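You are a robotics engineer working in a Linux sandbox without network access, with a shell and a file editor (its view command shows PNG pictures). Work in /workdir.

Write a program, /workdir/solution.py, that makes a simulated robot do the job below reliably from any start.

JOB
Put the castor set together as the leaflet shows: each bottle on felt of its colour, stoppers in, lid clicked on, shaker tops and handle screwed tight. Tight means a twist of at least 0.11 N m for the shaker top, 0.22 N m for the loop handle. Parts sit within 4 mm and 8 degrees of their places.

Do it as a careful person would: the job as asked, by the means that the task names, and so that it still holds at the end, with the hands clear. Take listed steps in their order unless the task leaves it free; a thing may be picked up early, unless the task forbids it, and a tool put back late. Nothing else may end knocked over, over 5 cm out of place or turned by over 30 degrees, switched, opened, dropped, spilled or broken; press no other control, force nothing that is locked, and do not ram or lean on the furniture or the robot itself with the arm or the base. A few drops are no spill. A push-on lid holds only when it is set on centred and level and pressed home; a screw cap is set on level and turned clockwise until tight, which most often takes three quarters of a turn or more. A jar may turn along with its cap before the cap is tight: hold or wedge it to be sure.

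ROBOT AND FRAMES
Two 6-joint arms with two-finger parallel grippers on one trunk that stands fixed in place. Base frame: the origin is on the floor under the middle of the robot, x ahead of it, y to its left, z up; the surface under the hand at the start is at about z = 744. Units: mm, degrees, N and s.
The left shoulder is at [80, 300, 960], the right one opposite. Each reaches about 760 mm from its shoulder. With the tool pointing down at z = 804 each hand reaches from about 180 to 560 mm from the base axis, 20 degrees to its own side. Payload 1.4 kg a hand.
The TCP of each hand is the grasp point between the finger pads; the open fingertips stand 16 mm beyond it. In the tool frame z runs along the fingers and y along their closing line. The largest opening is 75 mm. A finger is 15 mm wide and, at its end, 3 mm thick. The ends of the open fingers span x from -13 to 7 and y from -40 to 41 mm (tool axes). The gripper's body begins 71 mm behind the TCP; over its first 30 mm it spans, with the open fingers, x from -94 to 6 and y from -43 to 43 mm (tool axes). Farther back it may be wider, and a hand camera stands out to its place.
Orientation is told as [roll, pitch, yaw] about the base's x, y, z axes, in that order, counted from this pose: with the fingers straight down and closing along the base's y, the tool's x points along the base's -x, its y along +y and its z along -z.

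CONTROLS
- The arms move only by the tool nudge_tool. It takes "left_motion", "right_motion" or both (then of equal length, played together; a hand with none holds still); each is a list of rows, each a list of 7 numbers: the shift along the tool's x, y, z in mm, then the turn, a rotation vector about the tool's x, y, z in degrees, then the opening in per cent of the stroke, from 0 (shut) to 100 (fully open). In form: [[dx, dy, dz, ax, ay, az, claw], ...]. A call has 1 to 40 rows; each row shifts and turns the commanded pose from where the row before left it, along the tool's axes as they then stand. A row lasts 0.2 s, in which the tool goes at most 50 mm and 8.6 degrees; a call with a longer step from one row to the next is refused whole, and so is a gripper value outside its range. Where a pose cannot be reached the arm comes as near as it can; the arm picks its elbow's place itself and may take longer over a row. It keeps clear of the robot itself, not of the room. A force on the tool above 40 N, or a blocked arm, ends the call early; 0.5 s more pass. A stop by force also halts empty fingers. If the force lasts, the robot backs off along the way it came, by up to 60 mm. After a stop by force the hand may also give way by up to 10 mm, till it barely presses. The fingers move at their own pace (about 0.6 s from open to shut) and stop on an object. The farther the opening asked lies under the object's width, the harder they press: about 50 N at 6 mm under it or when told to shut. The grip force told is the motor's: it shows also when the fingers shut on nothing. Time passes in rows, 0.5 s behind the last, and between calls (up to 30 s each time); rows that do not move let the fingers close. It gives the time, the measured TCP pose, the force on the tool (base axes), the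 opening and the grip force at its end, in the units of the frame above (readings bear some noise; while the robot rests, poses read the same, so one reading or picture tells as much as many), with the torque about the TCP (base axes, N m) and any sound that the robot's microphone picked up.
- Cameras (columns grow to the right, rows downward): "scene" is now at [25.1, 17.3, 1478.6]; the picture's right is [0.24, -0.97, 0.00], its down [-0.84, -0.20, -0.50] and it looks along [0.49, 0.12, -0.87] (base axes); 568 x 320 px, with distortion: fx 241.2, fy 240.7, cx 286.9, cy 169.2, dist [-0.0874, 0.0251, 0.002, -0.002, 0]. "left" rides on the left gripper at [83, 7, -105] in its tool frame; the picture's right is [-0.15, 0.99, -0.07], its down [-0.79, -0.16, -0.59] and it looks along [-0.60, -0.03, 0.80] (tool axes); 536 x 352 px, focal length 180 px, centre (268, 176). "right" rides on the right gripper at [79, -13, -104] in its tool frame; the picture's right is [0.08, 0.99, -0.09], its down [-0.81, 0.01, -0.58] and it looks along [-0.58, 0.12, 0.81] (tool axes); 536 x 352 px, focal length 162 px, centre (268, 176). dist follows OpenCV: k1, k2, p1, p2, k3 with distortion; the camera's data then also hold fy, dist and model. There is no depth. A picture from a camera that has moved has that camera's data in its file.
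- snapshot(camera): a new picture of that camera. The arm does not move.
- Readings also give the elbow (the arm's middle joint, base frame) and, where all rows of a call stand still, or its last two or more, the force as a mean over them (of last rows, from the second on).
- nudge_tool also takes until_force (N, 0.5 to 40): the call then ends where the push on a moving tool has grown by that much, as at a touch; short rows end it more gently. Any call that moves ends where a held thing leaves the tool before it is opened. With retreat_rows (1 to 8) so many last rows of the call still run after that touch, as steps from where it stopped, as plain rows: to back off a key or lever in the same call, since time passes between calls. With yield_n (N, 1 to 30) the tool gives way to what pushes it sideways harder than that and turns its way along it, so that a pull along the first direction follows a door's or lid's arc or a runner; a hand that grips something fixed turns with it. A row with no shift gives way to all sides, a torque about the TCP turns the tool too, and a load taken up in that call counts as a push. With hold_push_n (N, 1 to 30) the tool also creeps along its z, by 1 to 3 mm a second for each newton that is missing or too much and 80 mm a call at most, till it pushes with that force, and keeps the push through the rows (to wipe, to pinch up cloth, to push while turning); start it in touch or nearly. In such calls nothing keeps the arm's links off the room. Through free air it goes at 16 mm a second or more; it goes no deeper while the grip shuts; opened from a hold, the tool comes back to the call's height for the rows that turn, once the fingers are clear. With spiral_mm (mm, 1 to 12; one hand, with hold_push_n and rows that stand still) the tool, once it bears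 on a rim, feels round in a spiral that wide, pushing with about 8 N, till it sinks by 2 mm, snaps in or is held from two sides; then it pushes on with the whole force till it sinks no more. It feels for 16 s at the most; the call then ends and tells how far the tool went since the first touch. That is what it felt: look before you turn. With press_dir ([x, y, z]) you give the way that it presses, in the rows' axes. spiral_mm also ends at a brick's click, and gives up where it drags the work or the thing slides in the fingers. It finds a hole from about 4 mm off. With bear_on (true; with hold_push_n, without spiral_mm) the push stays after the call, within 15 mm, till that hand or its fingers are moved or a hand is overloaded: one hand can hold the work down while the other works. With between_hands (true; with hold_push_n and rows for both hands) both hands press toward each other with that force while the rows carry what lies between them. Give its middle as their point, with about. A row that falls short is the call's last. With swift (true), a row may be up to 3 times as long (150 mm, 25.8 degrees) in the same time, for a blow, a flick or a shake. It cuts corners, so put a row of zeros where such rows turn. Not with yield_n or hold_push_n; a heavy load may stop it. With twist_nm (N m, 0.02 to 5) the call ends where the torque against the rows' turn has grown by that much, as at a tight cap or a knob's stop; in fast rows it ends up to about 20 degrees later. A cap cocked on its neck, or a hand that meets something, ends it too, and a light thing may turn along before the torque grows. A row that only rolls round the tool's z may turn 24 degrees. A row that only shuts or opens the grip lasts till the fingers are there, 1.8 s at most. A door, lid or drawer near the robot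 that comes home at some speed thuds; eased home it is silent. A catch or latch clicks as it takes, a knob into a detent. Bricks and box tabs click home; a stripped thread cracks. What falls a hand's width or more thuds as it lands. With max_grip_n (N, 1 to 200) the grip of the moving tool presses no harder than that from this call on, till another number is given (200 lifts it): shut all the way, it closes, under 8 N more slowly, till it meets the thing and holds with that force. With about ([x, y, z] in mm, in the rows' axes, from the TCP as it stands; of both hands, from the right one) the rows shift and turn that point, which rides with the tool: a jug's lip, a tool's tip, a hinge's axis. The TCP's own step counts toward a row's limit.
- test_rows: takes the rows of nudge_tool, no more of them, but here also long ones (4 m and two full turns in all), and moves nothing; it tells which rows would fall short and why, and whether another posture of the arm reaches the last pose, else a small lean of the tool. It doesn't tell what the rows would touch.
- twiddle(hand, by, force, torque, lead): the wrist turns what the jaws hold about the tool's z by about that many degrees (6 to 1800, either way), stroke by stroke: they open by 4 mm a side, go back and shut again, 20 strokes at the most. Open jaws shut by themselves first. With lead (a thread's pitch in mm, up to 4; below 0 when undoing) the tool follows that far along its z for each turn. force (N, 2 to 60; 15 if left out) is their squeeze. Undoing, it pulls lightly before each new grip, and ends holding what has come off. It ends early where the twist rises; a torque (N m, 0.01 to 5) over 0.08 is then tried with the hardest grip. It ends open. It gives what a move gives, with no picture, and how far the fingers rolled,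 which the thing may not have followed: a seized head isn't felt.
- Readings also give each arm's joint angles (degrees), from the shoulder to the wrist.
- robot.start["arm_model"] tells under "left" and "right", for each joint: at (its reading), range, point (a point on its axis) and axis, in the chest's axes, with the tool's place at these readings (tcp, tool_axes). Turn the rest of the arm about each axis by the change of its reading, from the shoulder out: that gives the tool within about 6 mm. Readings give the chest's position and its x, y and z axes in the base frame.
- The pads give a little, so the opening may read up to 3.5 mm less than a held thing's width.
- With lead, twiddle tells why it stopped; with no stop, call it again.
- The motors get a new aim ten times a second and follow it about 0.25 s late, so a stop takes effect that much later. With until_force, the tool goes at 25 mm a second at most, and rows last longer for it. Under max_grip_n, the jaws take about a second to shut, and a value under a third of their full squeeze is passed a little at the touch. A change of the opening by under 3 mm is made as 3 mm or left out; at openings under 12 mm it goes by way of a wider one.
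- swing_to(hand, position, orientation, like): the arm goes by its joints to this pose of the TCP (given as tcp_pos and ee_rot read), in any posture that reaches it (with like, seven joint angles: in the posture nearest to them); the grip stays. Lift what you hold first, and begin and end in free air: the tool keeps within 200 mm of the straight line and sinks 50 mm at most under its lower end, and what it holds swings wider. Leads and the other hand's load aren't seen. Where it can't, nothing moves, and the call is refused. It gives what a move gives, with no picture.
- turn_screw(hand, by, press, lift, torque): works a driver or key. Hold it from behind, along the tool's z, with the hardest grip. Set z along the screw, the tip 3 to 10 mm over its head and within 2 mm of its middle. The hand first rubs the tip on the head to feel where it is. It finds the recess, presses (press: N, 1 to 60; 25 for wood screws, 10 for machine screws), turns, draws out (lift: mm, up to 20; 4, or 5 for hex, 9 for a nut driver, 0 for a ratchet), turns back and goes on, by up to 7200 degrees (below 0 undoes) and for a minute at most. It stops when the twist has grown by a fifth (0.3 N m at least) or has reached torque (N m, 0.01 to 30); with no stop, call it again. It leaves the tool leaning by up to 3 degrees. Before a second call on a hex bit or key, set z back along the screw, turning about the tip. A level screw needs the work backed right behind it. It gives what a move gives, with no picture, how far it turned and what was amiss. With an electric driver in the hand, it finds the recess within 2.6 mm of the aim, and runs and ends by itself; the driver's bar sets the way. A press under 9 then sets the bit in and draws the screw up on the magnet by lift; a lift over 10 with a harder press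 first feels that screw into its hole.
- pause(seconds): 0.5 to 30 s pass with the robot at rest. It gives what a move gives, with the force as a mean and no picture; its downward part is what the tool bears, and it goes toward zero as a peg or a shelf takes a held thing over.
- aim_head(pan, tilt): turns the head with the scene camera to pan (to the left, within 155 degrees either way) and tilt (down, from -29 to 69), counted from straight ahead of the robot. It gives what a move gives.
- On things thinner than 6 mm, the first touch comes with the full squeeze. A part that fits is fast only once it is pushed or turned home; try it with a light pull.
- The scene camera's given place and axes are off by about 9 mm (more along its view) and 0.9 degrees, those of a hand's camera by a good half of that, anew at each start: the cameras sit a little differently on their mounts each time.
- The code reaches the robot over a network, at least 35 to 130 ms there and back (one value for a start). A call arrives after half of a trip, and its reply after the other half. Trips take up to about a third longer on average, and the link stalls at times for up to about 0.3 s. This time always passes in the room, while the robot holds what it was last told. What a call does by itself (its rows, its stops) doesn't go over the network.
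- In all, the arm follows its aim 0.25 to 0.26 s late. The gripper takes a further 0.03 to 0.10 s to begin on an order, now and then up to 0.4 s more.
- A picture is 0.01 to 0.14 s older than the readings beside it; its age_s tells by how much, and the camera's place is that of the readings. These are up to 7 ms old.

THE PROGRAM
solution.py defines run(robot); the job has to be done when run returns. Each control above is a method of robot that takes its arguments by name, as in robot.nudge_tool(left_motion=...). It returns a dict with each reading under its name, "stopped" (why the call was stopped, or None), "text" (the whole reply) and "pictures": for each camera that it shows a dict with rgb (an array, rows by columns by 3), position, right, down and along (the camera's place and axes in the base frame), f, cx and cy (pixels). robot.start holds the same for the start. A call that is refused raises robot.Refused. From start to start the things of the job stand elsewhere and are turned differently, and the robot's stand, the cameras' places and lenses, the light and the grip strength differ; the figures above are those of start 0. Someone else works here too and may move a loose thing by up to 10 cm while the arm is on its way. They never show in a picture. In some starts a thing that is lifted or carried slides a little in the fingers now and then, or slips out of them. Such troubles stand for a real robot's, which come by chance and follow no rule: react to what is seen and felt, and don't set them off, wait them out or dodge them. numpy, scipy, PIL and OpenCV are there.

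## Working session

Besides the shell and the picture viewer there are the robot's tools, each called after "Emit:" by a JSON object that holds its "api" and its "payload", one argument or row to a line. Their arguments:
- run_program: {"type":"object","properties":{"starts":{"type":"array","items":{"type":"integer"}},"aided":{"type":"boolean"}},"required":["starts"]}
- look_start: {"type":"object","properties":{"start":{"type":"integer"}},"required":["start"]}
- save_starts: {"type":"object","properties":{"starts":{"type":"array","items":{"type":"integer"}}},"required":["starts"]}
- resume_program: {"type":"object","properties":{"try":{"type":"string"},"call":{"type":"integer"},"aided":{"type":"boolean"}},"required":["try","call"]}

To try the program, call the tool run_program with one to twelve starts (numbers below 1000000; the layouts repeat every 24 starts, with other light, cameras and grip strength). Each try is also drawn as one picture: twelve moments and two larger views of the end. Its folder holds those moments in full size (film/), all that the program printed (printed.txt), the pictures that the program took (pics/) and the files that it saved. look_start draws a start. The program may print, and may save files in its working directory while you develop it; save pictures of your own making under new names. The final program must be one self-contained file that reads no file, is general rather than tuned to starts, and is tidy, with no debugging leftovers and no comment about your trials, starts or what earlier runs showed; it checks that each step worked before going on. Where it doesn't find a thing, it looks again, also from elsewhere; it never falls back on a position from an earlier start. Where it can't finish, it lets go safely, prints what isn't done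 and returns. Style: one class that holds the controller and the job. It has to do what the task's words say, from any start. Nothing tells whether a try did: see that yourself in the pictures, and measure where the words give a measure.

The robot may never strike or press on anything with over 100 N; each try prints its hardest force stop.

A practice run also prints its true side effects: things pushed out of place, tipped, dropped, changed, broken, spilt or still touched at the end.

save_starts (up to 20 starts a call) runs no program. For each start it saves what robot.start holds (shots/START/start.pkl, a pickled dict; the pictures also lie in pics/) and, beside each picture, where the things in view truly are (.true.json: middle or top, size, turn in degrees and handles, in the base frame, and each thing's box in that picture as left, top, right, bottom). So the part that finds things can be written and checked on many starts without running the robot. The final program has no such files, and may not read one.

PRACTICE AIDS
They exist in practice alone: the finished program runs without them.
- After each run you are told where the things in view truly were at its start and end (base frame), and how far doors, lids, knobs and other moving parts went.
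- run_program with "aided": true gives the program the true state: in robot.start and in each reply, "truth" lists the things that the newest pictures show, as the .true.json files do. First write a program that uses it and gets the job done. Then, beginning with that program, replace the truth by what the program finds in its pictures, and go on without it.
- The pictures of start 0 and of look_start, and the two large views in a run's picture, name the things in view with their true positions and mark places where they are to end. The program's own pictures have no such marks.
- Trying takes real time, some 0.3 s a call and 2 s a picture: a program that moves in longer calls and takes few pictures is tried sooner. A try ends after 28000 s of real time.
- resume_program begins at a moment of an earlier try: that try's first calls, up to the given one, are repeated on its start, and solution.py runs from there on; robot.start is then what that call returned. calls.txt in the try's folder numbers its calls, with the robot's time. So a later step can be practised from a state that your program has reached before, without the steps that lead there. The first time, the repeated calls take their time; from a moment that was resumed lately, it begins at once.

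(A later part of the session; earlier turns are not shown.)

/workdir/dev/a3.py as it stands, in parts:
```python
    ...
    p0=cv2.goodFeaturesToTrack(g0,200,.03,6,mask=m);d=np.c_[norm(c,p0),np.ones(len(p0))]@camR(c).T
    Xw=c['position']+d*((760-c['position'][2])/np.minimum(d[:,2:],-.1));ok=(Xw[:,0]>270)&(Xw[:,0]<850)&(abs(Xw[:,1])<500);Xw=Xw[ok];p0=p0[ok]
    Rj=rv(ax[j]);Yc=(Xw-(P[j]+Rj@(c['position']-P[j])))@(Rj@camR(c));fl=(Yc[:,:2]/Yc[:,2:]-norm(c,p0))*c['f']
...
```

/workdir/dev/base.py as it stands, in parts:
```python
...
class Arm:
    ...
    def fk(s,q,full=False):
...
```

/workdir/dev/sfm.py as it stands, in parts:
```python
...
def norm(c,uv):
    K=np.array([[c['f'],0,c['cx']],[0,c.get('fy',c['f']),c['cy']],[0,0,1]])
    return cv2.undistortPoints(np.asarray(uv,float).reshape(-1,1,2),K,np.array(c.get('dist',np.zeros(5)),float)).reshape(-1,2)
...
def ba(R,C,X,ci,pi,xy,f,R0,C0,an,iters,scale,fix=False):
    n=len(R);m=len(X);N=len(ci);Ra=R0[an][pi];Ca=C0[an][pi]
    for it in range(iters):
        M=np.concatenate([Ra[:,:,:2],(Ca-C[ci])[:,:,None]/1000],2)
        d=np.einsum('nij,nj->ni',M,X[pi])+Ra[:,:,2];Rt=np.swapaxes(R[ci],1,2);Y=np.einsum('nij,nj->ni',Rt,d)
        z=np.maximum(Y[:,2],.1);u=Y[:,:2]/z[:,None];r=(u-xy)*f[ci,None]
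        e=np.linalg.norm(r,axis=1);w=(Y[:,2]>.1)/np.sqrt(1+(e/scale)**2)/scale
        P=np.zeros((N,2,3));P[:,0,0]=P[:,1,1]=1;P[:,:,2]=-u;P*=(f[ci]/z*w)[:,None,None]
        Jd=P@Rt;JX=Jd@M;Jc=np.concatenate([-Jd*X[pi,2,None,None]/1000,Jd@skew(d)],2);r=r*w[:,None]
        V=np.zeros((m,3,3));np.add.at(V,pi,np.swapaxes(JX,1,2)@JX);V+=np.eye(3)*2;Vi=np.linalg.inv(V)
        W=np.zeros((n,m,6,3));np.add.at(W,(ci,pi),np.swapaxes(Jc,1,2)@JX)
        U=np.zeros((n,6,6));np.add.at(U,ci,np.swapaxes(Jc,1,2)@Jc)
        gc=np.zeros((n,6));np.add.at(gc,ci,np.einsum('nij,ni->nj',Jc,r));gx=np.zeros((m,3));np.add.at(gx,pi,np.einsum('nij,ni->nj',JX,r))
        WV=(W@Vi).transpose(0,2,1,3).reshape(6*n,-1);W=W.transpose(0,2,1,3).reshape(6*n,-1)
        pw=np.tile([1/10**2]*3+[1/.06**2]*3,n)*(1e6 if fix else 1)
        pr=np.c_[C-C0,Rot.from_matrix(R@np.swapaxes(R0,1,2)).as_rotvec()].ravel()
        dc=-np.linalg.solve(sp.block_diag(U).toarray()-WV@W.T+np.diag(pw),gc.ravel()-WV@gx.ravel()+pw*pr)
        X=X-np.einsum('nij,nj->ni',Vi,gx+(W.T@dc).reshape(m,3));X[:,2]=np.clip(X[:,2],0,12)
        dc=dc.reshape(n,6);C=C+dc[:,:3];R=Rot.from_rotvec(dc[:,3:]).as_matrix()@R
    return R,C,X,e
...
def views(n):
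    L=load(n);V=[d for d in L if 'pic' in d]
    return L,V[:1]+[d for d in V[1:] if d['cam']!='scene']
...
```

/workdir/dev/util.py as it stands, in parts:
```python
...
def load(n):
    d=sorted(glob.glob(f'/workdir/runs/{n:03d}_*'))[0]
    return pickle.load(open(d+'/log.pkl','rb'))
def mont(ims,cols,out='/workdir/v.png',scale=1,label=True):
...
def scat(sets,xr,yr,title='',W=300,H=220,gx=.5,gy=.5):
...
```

View /workdir/v.png

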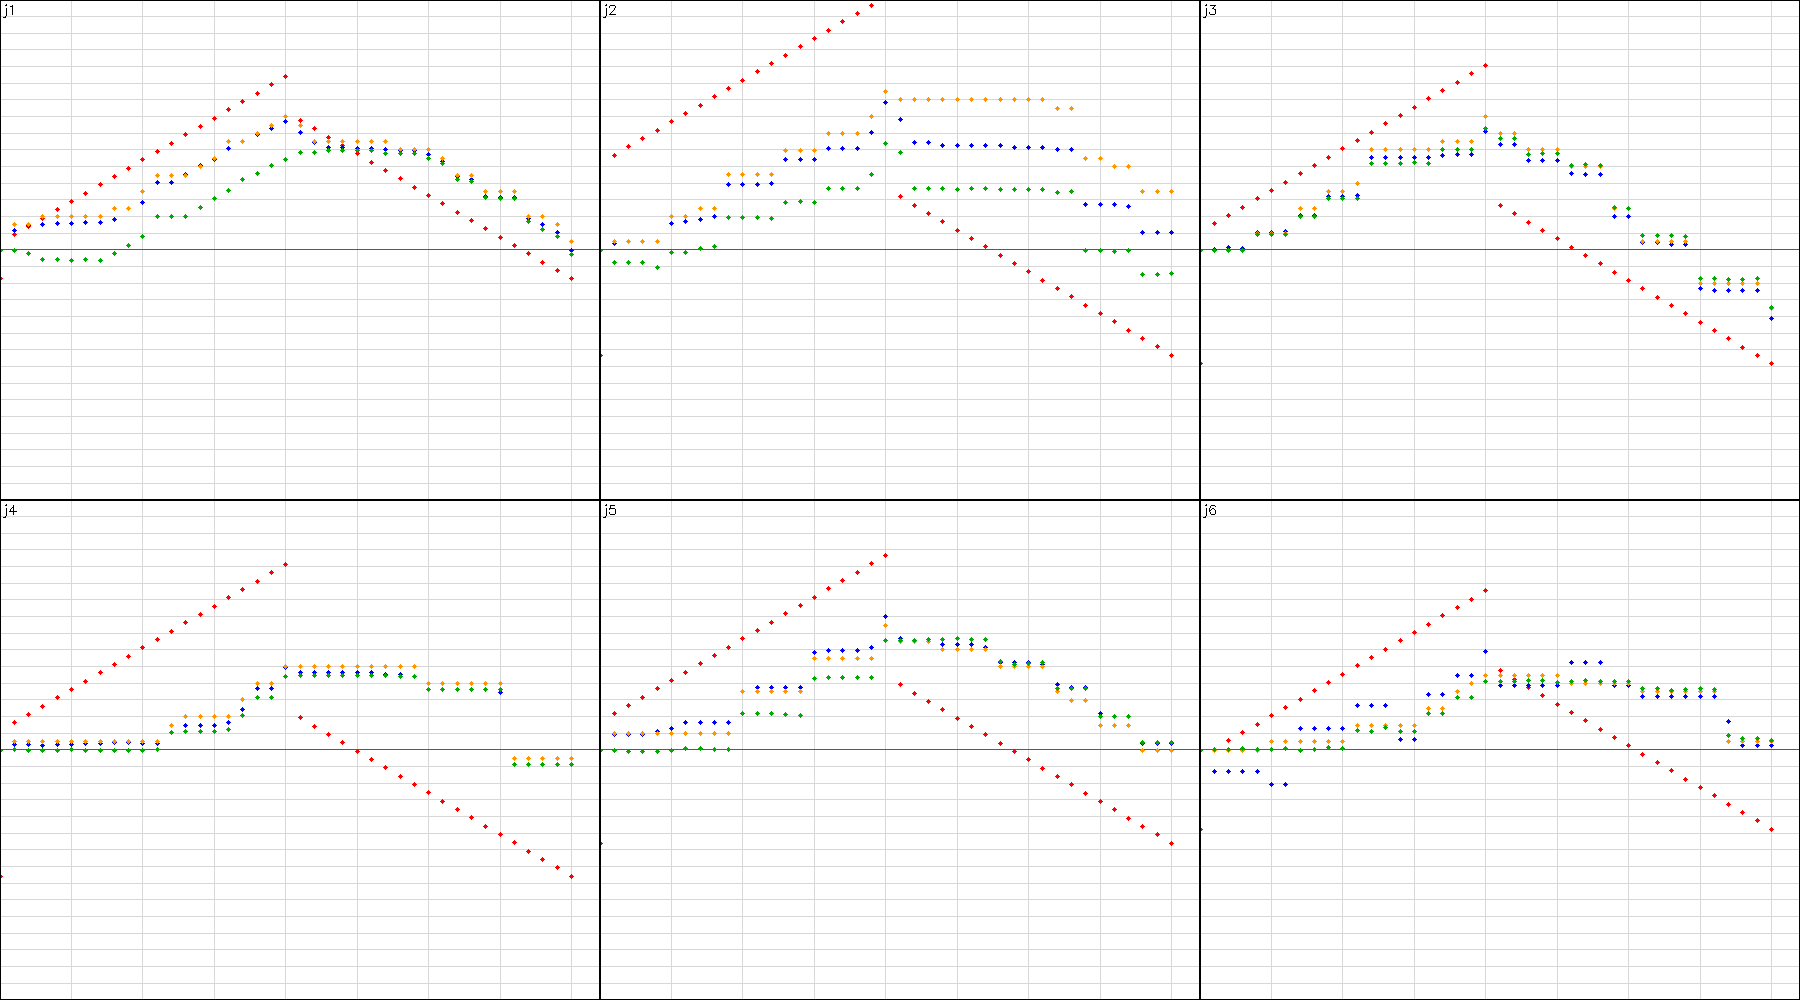

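```bash
cd /workdir/dev; export OPENBLAS_NUM_THREADS=1; cat > a4.py <<'E'
from sfm import *
L=load(6);A={h:Arm(L[0]['arm_model'][h]) for h in ('left','right')}
S=[]
for d in L:
    h=d.get('cam') if d.get('cam') in A else 'left' if d['tag']=='stair' else None
    if h is None: continue
    q=np.array(d[h+'_joint angles'])[J];p,R,P,ax=A[h].fk(q,True)
    S.append((np.cross(ax,p-P)/1000,ax,np.radians(d['qc'][h]-q),np.array(d[h+'_wrist_force']),np.array(d[h+'_wrist_torque'])))
def fit(name,Mf,k):
    X=np.vstack([Mf(s)*s[2] for s in S]);y=np.concatenate([s[k] for s in S]);c=np.linalg.lstsq(X,y,rcond=None)[0];print(name,c,np.std(y),np.std(y-X@c))
fit('F pinv',lambda s:np.linalg.pinv(s[0]),3)
fit('F 3',lambda s:np.linalg.pinv(s[0]*np.array([1,1,1,0,0,0])[:,None]),3)
fit('T pinv',lambda s:np.linalg.pinv(s[1]),4)
fit('T 3',lambda s:np.linalg.pinv(s[1]*np.array([0,0,0,1,1,1])[:,None]),4)
for lam in (.001,.03,.1):
    f=lambda s:(lambda Jt:np.linalg.solve(Jt.T@Jt+lam**2*np.eye(6),Jt.T))(np.c_[s[0],s[1]])
    fit('F full %g'%lam,lambda s:f(s)[:3],3);fit('T full',lambda s:f(s)[3:],4)
E
python3 a4.py
```

```text
F pinv [ -34.34  -19.72 -141.73    0.51   14.95   59.92] 3.604396998263154 1.7687575764089438
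F 3 [-31.55  -7.39 -47.78   0.     0.     0.  ] 3.604396998263154 2.203959662366104
T pinv [  1.37  -0.64  -1.38 -11.17  -4.16  -6.72] 0.06354406402302547 0.02376468264149939
T 3 [-0.   -0.    0.   -3.54 -3.81 -3.4 ] 0.06354406402302547 0.023449600091754667
F full 0.001 [-27.9  -30.5   -6.52  -5.59  -3.4   -5.17] 3.604396998263154 1.627290532827095
T full [ 1.06 -0.33  0.45 -2.09 -3.04 -3.3 ] 0.06354406402302547 0.02752594911026529
F full 0.03 [-28.14 -32.34 -12.75  -5.44  -3.34  -5.44] 3.604396998263154 1.397719557389838
T full [ 1.07 -0.35  0.45 -2.28 -3.05 -3.34] 0.06354406402302547 0.026753051132009435
F full 0.1 [-31.46 -42.12 -46.79 -10.02  -3.55  -6.64] 3.604396998263154 1.2720283837745694
T full [ 1.19 -0.52  0.53 -3.35 -3.16 -3.62] 0.06354406402302547 0.02519282593724427
```

```bash
mkdir -p /workdir/src; cd /workdir/src; cat > a_geom.py <<'E'
"""Assembles the castor set: frame, five bottles, stoppers, shaker tops, lid and handle.

The arms are first calibrated from their own hand cameras.  Every part is then located by
fitting its outline to several pictures, and every step is checked before the next begins.
Lengths are in mm and angles in degrees; part dimensions are given for a set of scale 1.
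"""
import itertools
from types import SimpleNamespace as Record

import cv2
import numpy as np
from scipy import ndimage, sparse
from scipy.linalg import block_diag
from scipy.sparse.csgraph import connected_components
from scipy.spatial.transform import Rotation

HANDS = ("left", "right")
SIDE = {"left": 1.0, "right": -1.0}
OTHER = {"left": "right", "right": "left"}
UP = np.array([0.0, 0.0, 1.0])
TOOL_DOWN = np.diag([-1.0, 1.0, -1.0])


# ---------------------------------------------------------------- geometry

def vec(*values):
    return np.array(values, float)


def length(v):
    return np.linalg.norm(v, axis=-1)


def unit(v):
    return v / np.maximum(length(v), 1e-9)[..., None]


def wrap(angle, period=360.0):
    return (angle + period / 2) % period - period / 2


def heading(v):
    return np.degrees(np.arctan2(v[..., 1], v[..., 0]))


def bearing(angle):
    """Level unit vector(s) at the given heading."""
    a = np.radians(angle)
    return np.stack([np.cos(a), np.sin(a), np.zeros_like(a)], -1)


def rotation(turn):
    return cv2.Rodrigues(np.radians(np.asarray(turn, float)))[0]


def turn_of(matrix):
    axis = vec(matrix[2, 1] - matrix[1, 2], matrix[0, 2] - matrix[2, 0], matrix[1, 0] - matrix[0, 1])
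    return unit(axis) * np.degrees(np.arctan2(length(axis), np.trace(matrix) - 1))


def turn_between(a, b):
    """The shortest turn that takes direction a to direction b."""
    axis = np.cross(a, b)
    return unit(axis) * np.degrees(np.arctan2(length(axis), a @ b))


def tool_axes(azimuth, tilt, roll=0.0):
    """Fingers down, then leaning by tilt so that they point towards the azimuth."""
    return rotation(UP * azimuth) @ rotation([0, -tilt, 0]) @ TOOL_DOWN @ rotation([roll, 0, 0])


def skew(v):
    m = np.zeros(v.shape[:-1] + (3, 3))
    m[..., 0, 1], m[..., 0, 2], m[..., 1, 2] = -v[..., 2], v[..., 1], -v[..., 0]
    return m - np.swapaxes(m, -1, -2)


def pose_of(position, axes):
    pose = np.eye(4)
    pose[:3, :3], pose[:3, 3] = axes, position
    return pose


def inverse(pose):
    return pose_of(-pose[:3, :3].T @ pose[:3, 3], pose[:3, :3].T)


def apply(pose, points):
    return np.asarray(points, float) @ pose[:3, :3].T + pose[:3, 3]


def shifted(pose, shift):
    return pose_of(pose[:3, 3] + shift, pose[:3, :3])


def turned(pose, turn, about):
    r = rotation(turn)
    return pose_of(about + r @ (pose[:3, 3] - about), r @ pose[:3, :3])


def blend(a, b, share):
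    turn = turn_of(b[:3, :3] @ a[:3, :3].T)
    return pose_of(a[:3, 3] + share * (b[:3, 3] - a[:3, 3]), rotation(turn * share) @ a[:3, :3])


def orthonormal(axes):
    u, _, vt = np.linalg.svd(axes)
    return u @ vt


E
cat > b_arm.py <<'E'
# ---------------------------------------------------------------- arm model

JOINTS = [0, 1, 3, 4, 5, 6]
STIFFNESS = np.radians(vec(80, 80, 80, 10, 10, 10))     # N m per degree of lag
FRICTION = vec(0.42, 1.5, 1.1, 1.3, 1.05, 0.8)          # lag of a sliding joint
# Calibration vector: joint zeros, flex per N m, backlash, camera shift, camera turn.
ZERO, FLEX, PLAY, CAM_SHIFT, CAM_TURN = (slice(0, 6), slice(6, 12), slice(12, 18),
                                         slice(18, 21), slice(21, 24))
CAL_PRIOR = np.r_[np.zeros(6), 0.07, 0.07, 0.07, 0.4, 0.4, 0.4, np.full(6, 0.12), np.zeros(6)]
CAL_SIGMA = np.r_[1, 1, 1, 2, 2, 2, 0.03, 0.03, 0.03, 0.15, 0.15, 0.15, np.full(6, 0.06),
                  3.5, 3.5, 3.5, 0.4, 0.4, 0.4]


def read_pose(reading, hand):
    axes = Rotation.from_euler("xyz", reading[hand + "_ee_rot"], degrees=True).as_matrix()
    return pose_of(reading[hand + "_tcp_pos"], axes @ TOOL_DOWN)


def make_arm(start, hand):
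    model, chest = start["arm_model"][hand], np.array(start["chest position"])
    axes = unit(np.array(model["axis"])[JOINTS])
    angles = np.array(model["at"])[JOINTS]
    return Record(
        hand=hand, home=angles, limits=np.array(model["range"])[JOINTS], axes=axes, cross=skew(axes),
        points=np.array(model["point"])[JOINTS] + chest,
        tool=pose_of(np.array(model["tcp"]) + chest, orthonormal(np.array(model["tool_axes"]).T)),
        mount=inverse(read_pose(start, hand)) @ told_pose(start["pictures"][hand]),
        cal=CAL_PRIOR.copy(), motors=angles.copy(), aim=angles.copy(),
        opening=start[hand + "_grip_width"], held=None)


def chain(arm, q):
    """Tool pose, and a point and the direction of each joint axis."""
    a = np.radians(q - arm.home)[:, None, None]
    turns = np.eye(3) + np.sin(a) * arm.cross + (1 - np.cos(a)) * (arm.cross @ arm.cross)
    r, t = np.eye(3), np.zeros(3)
    points, axes = np.empty((6, 3)), np.empty((6, 3))
    for j in range(6):
        points[j], axes[j] = r @ arm.points[j] + t, r @ arm.axes[j]
        r = r @ turns[j]
        t = points[j] - r @ arm.points[j]
    return pose_of(t, r) @ arm.tool, points, axes


def jacobian(points, axes, at):
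    """Shift (mm) and turn (degrees) at a point for one degree of each joint."""
    return np.vstack([np.radians(skew(axes) @ (at - points)[..., None])[..., 0].T, axes.T])


def solve_joints(arm, pose, q, margin=3.0):
    """Joint angles for a tool pose, or None where the arm cannot reach it."""
    weights = vec(1, 1, 1, 3.5, 3.5, 3.5)
    low, high = arm.limits[:, 0] + margin, arm.limits[:, 1] - margin
    low[2] = 20 + 2 * margin                              # the elbow stays bent
    last = np.inf
    for _ in range(40):
        now, points, axes = chain(arm, q)
        error = np.r_[pose[:3, 3] - now[:3, 3], turn_of(pose[:3, :3] @ now[:3, :3].T)] * weights
        size = length(error)
        if size < 0.02:
            return q
        if abs(last - size) < 0.01 * size:
            break
        last = size
        jac = jacobian(points, axes, now[:3, 3]) * weights[:, None]
        step = np.linalg.solve(jac.T @ jac + 0.01 * np.eye(6), jac.T @ error)
        q = np.clip(q + step * min(1, 25 / np.abs(step).max()), low, high)
    return None


def read_motors(arm, reading):
    """Motor angles, refined by the tool position, which is told more finely."""
    q = np.array(reading[arm.hand + "_joint angles"])[JOINTS]
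    now, points, axes = chain(arm, q)
    told = read_pose(reading, arm.hand)
    weights = vec(0.4, 0.4, 0.4, 1, 1, 1)
    error = np.r_[told[:3, 3] - now[:3, 3], turn_of(told[:3, :3] @ now[:3, :3].T)] * weights
    jac = jacobian(points, axes, now[:3, 3]) * weights[:, None]
    return q + np.linalg.solve(jac.T @ jac + np.eye(6), jac.T @ error)


def holding_torque(arm, q):
    """Torque (N m) with which each motor carries the arm's weight."""
    tool, p, axes = chain(arm, q)
    links = [(1.3, (p[1] + p[2]) / 2), (1.0, (p[2] + p[3]) / 2), (0.47, 0.3 * p[3] + 0.7 * p[4]),
             (0.4, p[5]), (0.7, apply(tool, [-35, 0, -95]))]
    torque = np.zeros(6)
    for j, (mass, centre) in enumerate(links, 2):
        lever = centre - p[:j]
        torque[:j] += 9.81e-3 * mass * (axes[:j, 0] * lever[:, 1] - axes[:j, 1] * lever[:, 0])
    return torque


def joint_error_basis(arm, motors, lag):
    """Maps the joint part of the calibration vector to link angle minus motor angle."""
    torque = holding_torque(arm, motors) + STIFFNESS * lag
    return np.hstack([np.eye(6), -np.diag(torque), -np.diag(np.tanh(torque / 0.08))])


def link_angles(arm, motors, lag):
    return motors + joint_error_basis(arm, motors, lag) @ arm.cal[:18]


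def camera_mount(arm):
    return pose_of(arm.mount[:3, 3] + arm.cal[CAM_SHIFT], rotation(arm.cal[CAM_TURN]) @ arm.mount[:3, :3])


E
cat > c_cam.py <<'E'
# ---------------------------------------------------------------- cameras and calibration

def told_pose(picture):
    return pose_of(picture["position"], orthonormal(np.c_[picture["right"], picture["down"], picture["along"]]))


def make_view(picture, arm=None):
    """An undistorted picture together with all that fixes its camera's pose."""
    rgb, f = np.ascontiguousarray(picture["rgb"], np.uint8), picture["f"]
    if arm is None:
        lens = np.array([[f, 0, picture["cx"]], [0, picture.get("fy", f), picture["cy"]], [0, 0, 1]])
        ideal = np.array([[f, 0, picture["cx"]], [0, f, picture["cy"]], [0, 0, 1]])
        rgb = cv2.undistort(rgb, lens, np.array(picture.get("dist", np.zeros(5)), float), None, ideal)
    view = Record(rgb=rgb, f=f, centre=vec(picture["cx"], picture["cy"]), told=told_pose(picture),
                  arm=arm, slack=np.zeros(6))
    if arm is not None:
        view.motors, view.opening = arm.motors.copy(), arm.opening
        view.basis = joint_error_basis(arm, arm.motors, arm.aim - arm.motors)
    place_view(view)
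    return view


def place_view(view):
    """Sets the view's pose; returns its derivatives by the arm's calibration and by its own slack."""
    arm = view.arm
    if arm is None:
        view.pose = shifted(turned(view.told, view.slack[3:], view.told[:3, 3]), view.slack[:3])
        return None, np.eye(6)
    view.tool, points, axes = chain(arm, view.motors + view.basis @ arm.cal[:18] + view.slack)
    view.pose = view.tool @ camera_mount(arm)
    jac = jacobian(points, axes, view.pose[:3, 3])
    return np.hstack([jac @ view.basis, block_diag(view.tool[:3, :3], view.tool[:3, :3])]), jac


def project(view, points):
    local = (points - view.pose[:3, 3]) @ view.pose[:3, :3]
    depth = local[..., 2:]
    return np.where(depth > 5, local[..., :2] / np.maximum(depth, 5) * view.f + view.centre, -1e4)


def rays(view, pixels):
    xy = (np.asarray(pixels, float) - view.centre) / view.f
    return unit(np.concatenate([xy, np.ones_like(xy[..., :1])], -1) @ view.pose[:3, :3].T)


def at_height(view, pixels, z):
    d = rays(view, pixels)
    return view.pose[:3, 3] + d * (z - view.pose[2, 3]) / np.minimum(d[..., 2:], -1e-3)


def find_features(view):
    grey = cv2.cvtColor(view.rgb, cv2.COLOR_RGB2GRAY)
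    sift = cv2.SIFT_create(1500, 3, 0.01, enable_precise_upscale=True)
    keys, codes = sift.detectAndCompute(grey, cv2.erode(view.clear.astype(np.uint8), np.ones((7, 7))))
    keep = [i for i, key in enumerate(keys) if key.size < 10]
    if not keep:
        return np.zeros((0, 2)), np.zeros((0, 128), np.float32)
    return np.array([keys[i].pt for i in keep]), np.sqrt(codes[keep] / codes[keep].sum(1, keepdims=True))


def match_features(view_a, view_b, features_a, features_b, calibrated):
    """Index pairs of features that show the same point."""
    (pixels_a, codes_a), (pixels_b, codes_b) = features_a, features_b
    none = np.zeros((0, 2), int)
    if min(len(codes_a), len(codes_b)) < 20:
        return none
    rays_a, rays_b = rays(view_a, pixels_a).astype(np.float32), rays(view_b, pixels_b).astype(np.float32)
    base = unit(view_b.pose[:3, 3] - view_a.pose[:3, 3]).astype(np.float32)
    alike = codes_a @ codes_b.T
    a, b = np.arange(len(alike)), alike.argmax(1)
    best = alike[a, b]
    keep = alike.max(0)[b] == best
    alike[a, b] = 0
    keep &= 1 - best < (0.8 if calibrated else 0.62) * (1 - alike.max(1))
    off_plane = np.abs((np.cross(base, rays_a) * rays_b[b]).sum(1))
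    keep &= off_plane < (0.006 if calibrated else 0.2)
    keep &= (rays_a - rays_b[b]) @ base > (0 if calibrated else -0.1)
    a, b = a[keep], b[keep]
    if len(a) >= 12 and not calibrated:
        _, good = cv2.findEssentialMat((pixels_a[a] - view_a.centre) / view_a.f,
                                       (pixels_b[b] - view_b.centre) / view_b.f,
                                       np.eye(3), cv2.USAC_FAST, 0.99, 0.006)
        if good is None:
            return none
        a, b = a[good.ravel() > 0], b[good.ravel() > 0]
    return np.c_[a, b] if len(a) >= (6 if calibrated else 12) else none


def link_tracks(views, features, calibrated):
    """Sightings of common points, as arrays of view number, point number and image coordinates."""
    first = np.cumsum([0] + [len(pixels) for pixels, _ in features])
    pairs = np.vstack([match_features(views[i], views[j], features[i], features[j], calibrated) + first[[i, j]]
                       for i, j in itertools.combinations(range(len(views)), 2)])
    graph = sparse.coo_matrix((np.ones(len(pairs)), pairs.T), shape=(first[-1], first[-1]))
    track = connected_components(graph, directed=False)[1]
    seen_by = np.repeat(np.arange(len(views)), np.diff(first))
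    xy = np.vstack([(pixels - view.centre) / view.f for view, (pixels, _) in zip(views, features)])
    count = np.bincount(track)[track]
    distinct = np.bincount(np.unique(np.c_[track, seen_by], axis=0)[:, 0])[track]
    keep = (count >= 2) & (distinct >= 0.9 * count)
    return seen_by[keep], np.unique(track[keep], return_inverse=True)[1], xy[keep]


def sum_by(index, values, size):
    total = np.zeros((size,) + values.shape[1:])
    np.add.at(total, index, values)
    return total


def adjust_bundle(arms, views, tracks, tolerances):
    """Fits the arms' calibration to the tracks.  Returns the points and how many each view agrees with."""
    seen_by, point, xy = tracks
    first = np.unique(point, return_index=True)[1]
    n, m, size = len(views), len(first), len(CAL_PRIOR)
    anchors = np.array([view.pose for view in views])[seen_by[first]]
    anchor = anchors[point]
    places = np.c_[xy[first], np.full(m, 2.0)]            # direction and inverse depth (1/m) from the anchor
    focal = np.array([view.f for view in views])[seen_by]
    slack_sigma = [np.full(6, 0.04) if view.arm else vec(7, 7, 7, 0.7, 0.7, 0.7) for view in views]
    prior_weight = np.concatenate([CAL_SIGMA] * len(arms) + slack_sigma) ** -2.0
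    for round_, tolerance in enumerate([20.0] * 4 + list(tolerances)):
        by_unknowns = np.zeros((6 * n, len(prior_weight)))
        for i, view in enumerate(views):
            by_cal, by_slack = place_view(view)
            rows = by_unknowns[6 * i:6 * i + 6]
            rows[:, len(arms) * size + 6 * i:][:, :6] = by_slack
            if view.arm:
                rows[:, HANDS.index(view.arm.hand) * size:][:, :size] = by_cal
        pose = np.array([view.pose for view in views])[seen_by]
        back = np.swapaxes(pose[:, :3, :3], 1, 2)
        spread = np.concatenate([anchor[:, :3, :2], (anchor[:, :3, 3:] - pose[:, :3, 3:]) / 1000], 2)
        ray = np.einsum("nij,nj->ni", spread, places[point]) + anchor[:, :3, 2]
        local = np.einsum("nij,nj->ni", back, ray)
        depth = np.maximum(local[:, 2], 0.1)
        image = local[:, :2] / depth[:, None]
        residual = (image - xy) * focal[:, None]
        miss = length(residual)
        weight = (local[:, 2] > 0.1) / np.hypot(tolerance, miss)
        lens = np.concatenate([np.broadcast_to(np.eye(2), (len(xy), 2, 2)), -image[..., None]], 2)
        by_ray = lens @ back * (focal / depth * weight)[:, None, None]
        by_place = by_ray @ spread
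        by_pose = np.concatenate([-by_ray * places[point, 2, None, None] / 1000, np.radians(by_ray @ skew(ray))], 2)
        residual = residual * weight[:, None]
        place_cov = np.linalg.inv(sum_by(point, np.swapaxes(by_place, 1, 2) @ by_place, m) + 0.3 * np.eye(3))
        place_grad = sum_by(point, np.einsum("nij,ni->nj", by_place, residual), m)
        if round_ >= 4:                                   # the first rounds only triangulate
            mixed = sum_by(seen_by * m + point, np.swapaxes(by_pose, 1, 2) @ by_place, n * m).reshape(n, m, 6, 3)
            gain = (mixed @ place_cov).transpose(0, 2, 1, 3).reshape(6 * n, -1)
            mixed = mixed.transpose(0, 2, 1, 3).reshape(6 * n, -1)
            normal = block_diag(*sum_by(seen_by, np.swapaxes(by_pose, 1, 2) @ by_pose, n)) - gain @ mixed.T
            grad = sum_by(seen_by, np.einsum("nij,ni->nj", by_pose, residual), n).ravel() - gain @ place_grad.ravel()
            off_prior = np.concatenate([arm.cal - CAL_PRIOR for arm in arms] + [view.slack for view in views])
            step = -np.linalg.solve(by_unknowns.T @ normal @ by_unknowns + np.diag(prior_weight),
                                    by_unknowns.T @ grad + prior_weight * off_prior)
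            for i, arm in enumerate(arms):
                arm.cal += step[i * size:(i + 1) * size]
            for view, change in zip(views, step[len(arms) * size:].reshape(n, 6)):
                view.slack += change
            place_grad += (mixed.T @ (by_unknowns @ step)).reshape(m, 3)
        places -= np.einsum("nij,nj->ni", place_cov, place_grad)
        places[:, 2] = np.clip(places[:, 2], 0.01, 12)
    for view in views:
        place_view(view)
    world = anchors[:, :3, 3] + np.einsum("nij,nj->ni", anchors[:, :3, :3],
                                          np.c_[places[:, :2], np.ones(m)]) * 1000 / places[:, 2:]
    sure = np.bincount(point[miss < 0.8], minlength=m) >= 3
    return world[sure], np.bincount(seen_by[(miss < 0.8) & sure[point]], minlength=n)


def calibrate(arms, views):
    features = [find_features(view) for view in views]
    adjust_bundle(arms, views, link_tracks(views, features, False), np.geomspace(8, 0.5, 16))
    return adjust_bundle(arms, views, link_tracks(views, features, True), np.geomspace(1.0, 0.3, 14))


E
cd ../dev; cat > a5.py <<'E'
from util import *
import time
for f in ('a_geom','b_arm','c_cam'): exec(open(f'/workdir/src/{f}.py').read())
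np.set_printoptions(suppress=True,linewidth=200,precision=2)
def setup(L,st,sel):
    arms={h:make_arm(st,h) for h in HANDS};V=[]
    D=[d for d in L if 'pic' in d];D=D[:1]+[d for h in HANDS for d in [d for d in D if d['cam']==h][sel]]
    for d in D:
        a=arms.get(d['cam'])
        if a: a.motors=read_motors(a,d);a.aim=d['qc'][a.hand]
        v=make_view(d['pic'],a);v.clear=np.ones(v.rgb.shape[:2],np.uint8)
        if a:
            for P in [[[x,s*y,z] for x,y,z in [(7,36,18),(-13,36,18),(7,42,18),(7,36,-70),(7,80,-70),(-70,36,-70),(-70,80,-70)]] for s in (1,-1)]+[list(itertools.product((7,-94),(-50,50),(-68,-130)))]:
                cv2.fillConvexPoly(v.clear,cv2.convexHull(project(v,apply(v.tool,P)).astype(np.int32)),0)
        V.append(v)
    return arms,V
if __name__=='__main__':
  L=load(6);st=pickle.load(open('/workdir/shots/4/start.pkl','rb'))
  for sel in (slice(0,40),slice(0,13),slice(13,26),slice(26,40),slice(0,20),slice(20,40)):
    t=time.time();arms,V=setup(L,st,sel);W,n=calibrate(list(arms.values()),V);print(sel,'%.0fs'%(time.time()-t),len(W),np.median(n),n[0])
    z=W[(abs(W[:,2]-734)<12)&(W[:,0]<750)&(W[:,0]>250)];Aa=np.c_[(z[:,:2]-[450,0])/100,np.ones(len(z))];w=np.ones(len(z))
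    for k in range(30): c=np.linalg.lstsq(Aa*w[:,None],z[:,2]*w,rcond=None)[0];w=1/(1+((Aa@c-z[:,2])/1.)**2)
    print(' plane',c,(w>.5).sum())
    if sel.stop-sel.start==40:
        ref=arms;pickle.dump((arms,V),open('v6.pkl','wb'))
        for a in arms.values(): print(a.cal, np.std([v.slack for v in V if v.arm is a],0))
    for h in HANDS:
        e=[]
        for p,az,tl in (([450,0,800],-35*SIDE[h],15),([350,400*SIDE[h],760],0,0),([650,200*SIDE[h],760],0,30)):
            q=solve_joints(ref[h],pose_of(p,tool_axes(az,tl)),ref[h].home)
            T0,T1=[chain(a[h],link_angles(a[h],q,np.zeros(6)))[0] for a in (ref,arms)];e.append(np.r_[(T1-T0)[:3,3],length(turn_of(T1[:3,:3]@T0[:3,:3].T))].round(1))
        print('  ',*e,arms[h].cal[18:21]-ref[h].cal[18:21])
E
export OPENBLAS_NUM_THREADS=1; python3 a5.py
```

```text
slice(0, 40, None) 23s 1147 60.0 40
 plane [ -1.01  -1.3  737.3 ] 30
[-1.   -0.    0.35  2.77 -1.63  0.82  0.11  0.05  0.03  0.25  0.26  0.3   0.11  0.12  0.12  0.14  0.11  0.05 -3.07  1.52  5.72 -0.55 -0.46 -0.08] [0.04 0.02 0.02 0.03 0.03 0.03]
[ 0.6   0.06  0.09  1.67  0.6  -0.86  0.1   0.05  0.03  0.28  0.51  0.27  0.13  0.12  0.12  0.1   0.07  0.04  4.6   0.57  4.8   0.39 -0.07 -0.06] [0.03 0.02 0.02 0.02 0.03 0.02]
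   [0. 0. 0. 0.] [0. 0. 0. 0.] [0. 0. 0. 0.] [0. 0. 0.]
   [0. 0. 0. 0.] [0. 0. 0. 0.] [0. 0. 0. 0.] [0. 0. 0.]
slice(0, 13, None) 3s 262 36.0 34
 plane [ -1.44   0.73 740.56] 11
   [0.1 1.1 0.9 0.2] [-0.6  0.4  0.7  0.2] [-0.4  1.2  0.8  0.2] [-0.26 -0.24  1.22]
   [-0.5  1.6  0.2  0.2] [1.5 0.7 0.3 0.1] [-0.1  1.9 -0.1  0.2] [-0.75 -0.44  0.66]
slice(13, 26, None) 3s 324 47.0 24
 plane [ -0.89   0.67 739.71] 16
   [-0.4 -0.6 -1.6  0.2] [ 0.4 -0.4 -1.1  0.2] [-0.5 -0.7 -2.   0.2] [ 0.15  0.04 -0.38]
   [-0.1 -0.6 -2.3  0.2] [-0.6  0.  -1.4  0.2] [-0.6 -0.6 -2.8  0.2] [-0.02  0.52 -1.12]
slice(26, 40, None) 3s 344 46.0 21
 plane [ -2.7   -0.43 737.57] 13
   [ 0.6 -0.3  1.4  0.1] [0.7 0.3 0.9 0.1] [0.8 0.2 1.8 0.1] [ 0.3  -0.05  0.13]
   [-0.  -0.3  1.1  0.1] [-0.3 -0.1  0.8  0.1] [ 0.1 -0.2  1.3  0.1] [-0.52  0.59  0.14]
slice(0, 20, None) 6s 548 54.0 43
 plane [ -1.35  -0.41 738.93] 22
   [0.  0.8 0.1 0.2] [-0.3  0.4  0.3  0.1] [-0.4  0.8 -0.1  0.2] [-0.35 -0.21  0.3 ]
   [-0.3  0.9 -0.1  0.1] [ 0.6  0.5 -0.2  0.1] [-0.   1.  -0.2  0.1] [-0.64 -0.07  0.16]
slice(20, 40, None) 6s 559 55.0 29
 plane [ -2.04  -1.45 736.95] 17
   [0.5 0.4 0.5 0.2] [0.  0.3 0.2 0.2] [0.3 0.8 0.7 0.1] [ 0.33  0.17 -0.42]
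   [0.  0.8 1.4 0.2] [1.  0.1 1.  0.2] [0.4 0.9 1.5 0.2] [-0.25  0.05  0.61]
```

```bash
cd /workdir
cat > dev/e5.py <<'E'
import pickle
def hand_balls():
    B=[(0,s*42,z,10) for s in (1,-1) for z in (8,-10)]+[(-15,s*52,-35,22) for s in (1,-1)]+[(x,y,z,28) for x in (-15,-45,-75) for y in (-55,0,55) for z in (-70,-100)]+[(85,0,-112,30),(50,0,-115,20),(20,0,-115,20),(-44,0,-150,50),(-44,0,-210,60)]
    return np.array(B,float)
class Job:
    def __init__(s,robot):
        s.robot=robot; s.arms={h:make_arm(robot.start,h) for h in HANDS}; s.views=[]
        for a in s.arms.values(): a.cmd=chain(a,a.aim)[0]
    def send(s,a,qs,still=0,claw=100):
        rows=[]
        for q in qs:
            T=chain(a,q)[0]; D=inverse(a.cmd)@T; n=int(max(length(D[:3,3])/45,length(turn_of(D[:3,:3]))/8))+1; T0=a.cmd
            for i in range(n):
                N=blend(T0,T,(i+1)/n); D=inverse(a.cmd)@N; rows.append([*map(float,D[:3,3]),*map(float,turn_of(D[:3,:3])),claw]); a.cmd=N
            a.aim=q
        rows+=[[0]*6+[claw]]*still
        for i in range(0,len(rows),40):
            r=s.robot.nudge_tool(**{a.hand+'_motion':rows[i:i+40]})
            if r['stopped'] or 'reach' in r['text']: print('!!',r['text'])
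        for b in s.arms.values(): b.motors=read_motors(b,r); b.opening=r[b.hand+'_grip_width']
        return r
    def jgo(s,a,q,still=4,claw=100):
        q=q-(link_angles(a,q,np.zeros(6))-q); q0=a.motors; m=int(np.abs(q-q0).max()/7)+1; ff=np.sign(q-q0)*FRICTION
        s.send(a,[q0+(q-q0)*(i+1)/m+ff for i in range(m)],still,claw)
    def look(s,a,tag):
        c=a.hand if a else 'scene'; v=make_view(s.robot.snapshot(camera=c)['pictures'][c],a); v.tag=tag
        v.clear=np.ones(v.rgb.shape[:2],np.uint8)
        v.state={h:(b.motors.copy(),b.aim.copy(),b.opening) for h,b in s.arms.items()}
        if a:
            for P in [[[x,sg*y,z] for x,y,z in [(7,36,18),(-13,36,18),(7,42,18),(7,36,-70),(7,70,-70),(-70,36,-70),(-70,70,-70)]] for sg in (1,-1)]+[list(itertools.product((7,-94),(-50,50),(-68,-130)))]:
                cv2.fillConvexPoly(v.clear,cv2.convexHull(project(v,apply(v.tool,P)).astype(np.int32)),0)
        s.views.append(v); return v
def run(robot):
    s=Job(robot); rng=np.random.default_rng(1); T=robot.start['truth']; T=T['things'] if isinstance(T,dict) else T
    park=lambda a:s.jgo(a,solve_joints(a,pose_of([200,520*SIDE[a.hand],1000],tool_axes(55*SIDE[a.hand],0)),a.home),0)
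    for a in s.arms.values(): park(a)
    s.look(None,'cal')
    for h,a in s.arms.items():
        n=0; sg=SIDE[h]
        while n<22:
            P=pose_of([rng.uniform(330,520),sg*rng.uniform(-50,350),rng.uniform(910,1000)],tool_axes(-sg*25+rng.uniform(-65,65),rng.uniform(-20,35),rng.uniform(-25,25)))
            q=solve_joints(a,P,a.home,6)
            if q is None: continue
            s.jgo(a,q); s.look(a,'cal'); n+=1
        park(a)
    W,n=calibrate(list(s.arms.values()),s.views); print(n)
    for a in s.arms.values(): print(a.cal.round(2))
    B=hand_balls()
    def clear(P):
        c=apply(P,B[:,:3]); m=(c[:,2]-B[:,3]).min()-744
        for t in T:
            r=max(t['size'][:2] if t['tilt']<30 else t['size'])/2
            m=min(m,(np.hypot(np.maximum(length(c[:,:2]-t['centre'][:2])-r,0),np.maximum(c[:,2]-t['foot_top_z'][1],0))-B[:,3]).min())
        return min(m,720-(c[:,0]+B[:,3]).max())
    for h,a in s.arms.items():
        for t in T:
            c=np.array(t['centre']); 
            if (c[1]>100)!=(h=='left') or t['name'].startswith(('yellow',)): continue
            n=0
            for k in range(3000):
                R=tool_axes(rng.uniform(-90,90),rng.uniform(20,45) if n<3 and k<2000 else rng.uniform(-20,10))
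                P=pose_of(c-R@[rng.uniform(0,40),rng.uniform(-15,15),rng.uniform(15,40)+k/20],R)
                if clear(P)<12: continue
                Ps=[shifted(P,UP*(940-P[2,3])*f) for f in (1,.6,.3,0)]; qs=[solve_joints(a,p,a.home,6) for p in Ps]
                if any(q is None for q in qs): continue
                for q in qs: s.jgo(a,q,0 if q is not qs[-1] else 4)
                s.look(a,t['name'])
                for q in qs[2::-1]: s.jgo(a,q,0)
                n+=1
                if n==4: break
        park(a)
    L,R=s.arms['left'],s.arms['right']
    s.jgo(L,solve_joints(L,pose_of([380,110,1020],tool_axes(-70,50)),L.home))
    for az,tl,cl in ((0,0,100),(90,0,100),(-70,0,100),(-70,0,0),(90,50,100),(90,50,40),(0,0,0),(0,0,15),(0,0,30),(0,0,50),(0,0,70)):
        q=solve_joints(R,pose_of([400,-90,930],tool_axes(az+20,tl)),R.home)
        if q is not None: s.jgo(R,q,4,cl); s.look(L,'hand'); s.look(R,'claw')
    pickle.dump((s.arms,s.views,T),open('log.pkl','wb'))
    r=robot.swing_to(hand='right',position=[400,-200,950],orientation=[0,0,0]); print(r['text'])
    R.cmd=pose_of([400,-200,950],TOOL_DOWN); q=solve_joints(R,R.cmd,R.home)
    for d in (3,-3,3): s.send(R,[q+d],4); print((R.aim-R.motors).round(2))
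    print(robot.test_rows(right_motion=[[0,0,5,0,0,0,100]])['text'])
E
cat src/[a-c]_*.py dev/e5.py > solution.py
```

```text
(no output)
```

Emit:
{"api": "run_program", "payload": {
  "starts": [0],
  "aided": true
}}

```text
start 0: the program ran to its end; ended at 706 s after 518 calls; force stops 0; side effects: none; picture: runs/010_start0/film.png
truly, at the start (base frame, mm): castor stand middle [485.0, 175.0, 788.0], turned 105.0 degrees; bottle frame middle [377.0, -186.0, 759.0], turned 10.0 degrees; red vinegar bottle middle [384.0, 407.0, 800.0], turned 62.0 degrees; yellow oil bottle middle [278.0, 338.0, 800.0], turned -9.0 degrees; green pepper shaker middle [431.0, 451.0, 792.0], turned 131.0 degrees; white salt shaker middle [252.0, 416.0, 792.0], turned 66.0 degrees; blue mustard jar middle [616.0, 405.0, 788.0], turned -3.0 degrees; glass stopper middle [642.0, -122.0, 767.0], turned 47.0 degrees; glass stopper middle [503.0, -217.0, 767.0], turned -47.0 degrees; shaker top middle [411.0, -61.0, 756.0], turned 122.0 degrees; shaker top middle [324.0, -51.0, 756.0], turned -51.0 degrees; mustard lid middle [336.0, 132.0, 761.0], turned -24.0 degrees; loop handle middle [619.0, -1.0, 755.0], turned -53.0 degrees; stopper holder middle [605.0, -198.0, 759.0], turned -52.0 degrees
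truly, at the end (base frame, mm): castor stand middle [485.0, 175.0, 788.0], turned 105.0 degrees; bottle frame middle [377.0, -186.0, 759.0], turned 10.0 degrees; red vinegar bottle middle [384.0, 407.0, 800.0], turned 62.0 degrees; yellow oil bottle middle [278.0, 338.0, 800.0], turned -9.0 degrees; green pepper shaker middle [431.0, 451.0, 792.0], turned 131.0 degrees; white salt shaker middle [252.0, 416.0, 792.0], turned 66.0 degrees; blue mustard jar middle [616.0, 405.0, 788.0], turned -3.0 degrees; glass stopper middle [642.0, -122.0, 767.0], turned 47.0 degrees; glass stopper middle [503.0, -217.0, 767.0], turned -47.0 degrees; shaker top middle [411.0, -61.0, 756.0], turned 122.0 degrees; shaker top middle [324.0, -51.0, 756.0], turned -51.0 degrees; mustard lid middle [336.0, 132.0, 761.0], turned -24.0 degrees; loop handle middle [619.0, -1.0, 755.0], turned -53.0 degrees; stopper holder middle [605.0, -198.0, 759.0], turned -52.0 degrees
[ 98  63  79  94  25  93  85  93  44 104 149  98 107  52  87 130  76  84
 198 125  60 157  92  58  70  67  50  88  74  25  47  79  46  41  75  73
  43  63  62  73  85  52  57  23  91]
[-2.67  0.57 -0.09  2.21 -1.08  0.09  0.09  0.05  0.01  0.32  0.38  0.35
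  0.1   0.12  0.12  0.15  0.08  0.03  0.85 -1.44  2.39  0.1  -0.29  0.04]
[ 1.75  0.01 -0.06 -3.82 -1.52 -1.95  0.07  0.04  0.07  0.29  0.21  0.31
  0.14  0.12  0.12  0.05  0.11  0.05 -3.46  2.76  3.02 -0.01  0.22 -0.14]
!! time_s: 317.5
left_tcp_pos: [236.3, 417.1, 844.1]
left_ee_rot: [0.9, -42.9, -8.5]
left_wrist_force: [-1.2, -1.5, 8.2]
left_wrist_torque: [0.04, 0.81, 0.12]
left_grip_width: 75.0
left_grip_force: 0.1
left_joint angles: [-52.9, -22.6, 0.0, 160.3, 17.4, 53.8, -52.8]
left_elbow: [10.9, 235.0, 1203.9]
left hand out of reach, approached as far as the arm can: row 2 (row 2: the arm would meet the robot's body; short by 8.0 mm and 1.0 degrees)
right_tcp_pos: [196.4, -521.6, 1005.7]
right_ee_rot: [-1.1, -1.2, -54.9]
right_wrist_force: [0.3, 1.1, -2.7]
right_wrist_torque: [-0.04, -0.01, -0.05]
right_grip_width: 75.0
right_grip_force: 0.1
right_joint angles: [-57.3, 6.1, 0.0, 92.1, 80.5, 91.1, -2.4]
right_elbow: [86.0, -340.0, 1223.0]
left joints allow a turn about the tool's z of: [20.0, 0.0]
chest position: [0.2, 0.1, 960.1]
chest axes: [[1.0, 0.0, 0.0], [0.0, 1.0, 0.0], [0.0, 0.0, 1.0]]
head pan, tilt: [13.6, 59.9]
time_s: 700.0
left_tcp_pos: [379.4, 95.8, 1052.8]
left_ee_rot: [4.0, -52.7, -75.4]
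left_wrist_force: [3.2, -0.9, 1.4]
left_wrist_torque: [0.09, 0.1, 0.09]
left_grip_width: 75.0
left_grip_force: 0.2
left_joint angles: [20.5, -4.1, 0.0, 103.0, 40.8, 52.5, -38.7]
left_elbow: [60.9, 300.0, 1222.9]
right_tcp_pos: [397.6, -205.8, 948.3]
right_ee_rot: [-1.2, 2.0, 0.7]
right_wrist_force: [5.8, 0.6, 1.4]
right_wrist_torque: [-0.04, 0.05, 0.06]
right_grip_width: 52.1
right_grip_force: 0.0
right_joint angles: [14.2, 29.6, 0.0, 74.8, 77.9, 90.7, 13.6]
right_elbow: [206.0, -263.0, 1190.0]
chest position: [0.1, 0.1, 960.1]
chest axes: [[1.0, 0.0, 0.0001], [0.0, 1.0, -0.0001], [-0.0001, 0.0001, 1.0]]
head pan, tilt: [13.6, 59.9]
[0.4  1.42 0.86 0.91 0.89 0.77]
[-0.42 -1.2  -0.76 -1.6  -0.91 -0.6 ]
[0.41 1.15 0.56 0.95 1.02 0.78]
every row is in reach
```

```bash
cd /workdir/dev; export OPENBLAS_NUM_THREADS=1; cat > lib.py <<'E'
from util import *
import time,os
for f in sorted(glob.glob('/workdir/src/[a-y]_*.py')): exec(compile(open(f).read(),f,'exec'))
np.set_printoptions(suppress=True,linewidth=200,precision=2)
def plane(v,o,ex,ey,xr,yr,px,grid=10,gam=.8):
    X,Y=np.meshgrid(np.arange(xr[0],xr[1],1/px),np.arange(yr[1],yr[0],-1/px))
    uv=project(v,o+X[...,None]*ex+Y[...,None]*ey).astype(np.float32)
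    im=(255*(cv2.remap(v.rgb,uv,None,cv2.INTER_CUBIC)/255)**gam).astype(np.uint8)
    if grid:
      for x in np.arange(-300,300,grid):
        for y in np.arange(-300,300,grid): cv2.circle(im,(int(round((x-xr[0])*px)),int(round((yr[1]-y)*px))),1,(0,255,255) if x%50 and y%50 else (255,0,255),-1)
    return im
def side(v,o,s,xr,yr,px,grid=10):
    d=unit((o-v.pose[:3,3])*[1,1,0]);return plane(v,o,np.cross(d,UP)*s,UP*s,xr,yr,px,grid)
E
cat > a6.py <<'E'
from lib import *
arms,V,T=load(10);s=194/180
def tv(name):
    for v in V:
        if v.tag==name:
            t=min([t for t in T if t['name']==name],key=lambda t:length(v.tool[:3,3]-t['centre']));yield v,vec(*t['centre'][:2],744)
if __name__=='__main__':
  ims=[]
  for n in ('red vinegar bottle','green pepper shaker','white salt shaker','blue mustard jar'):
    for v,o in list(tv(n))[:3]: ims.append(side(v,o,s,(-30,30),(-15,120),5))
  mont(ims,6)
  ims=[]
  for n in ('glass stopper','shaker top','mustard lid'):
    for v,o in list(tv(n))[:7]: ims.append(side(v,o,s,(-25,25),(-12,55),6,5))
  mont(ims,6,'/workdir/v2.png')
E
python3 a6.py
```

```text
(no output)
```

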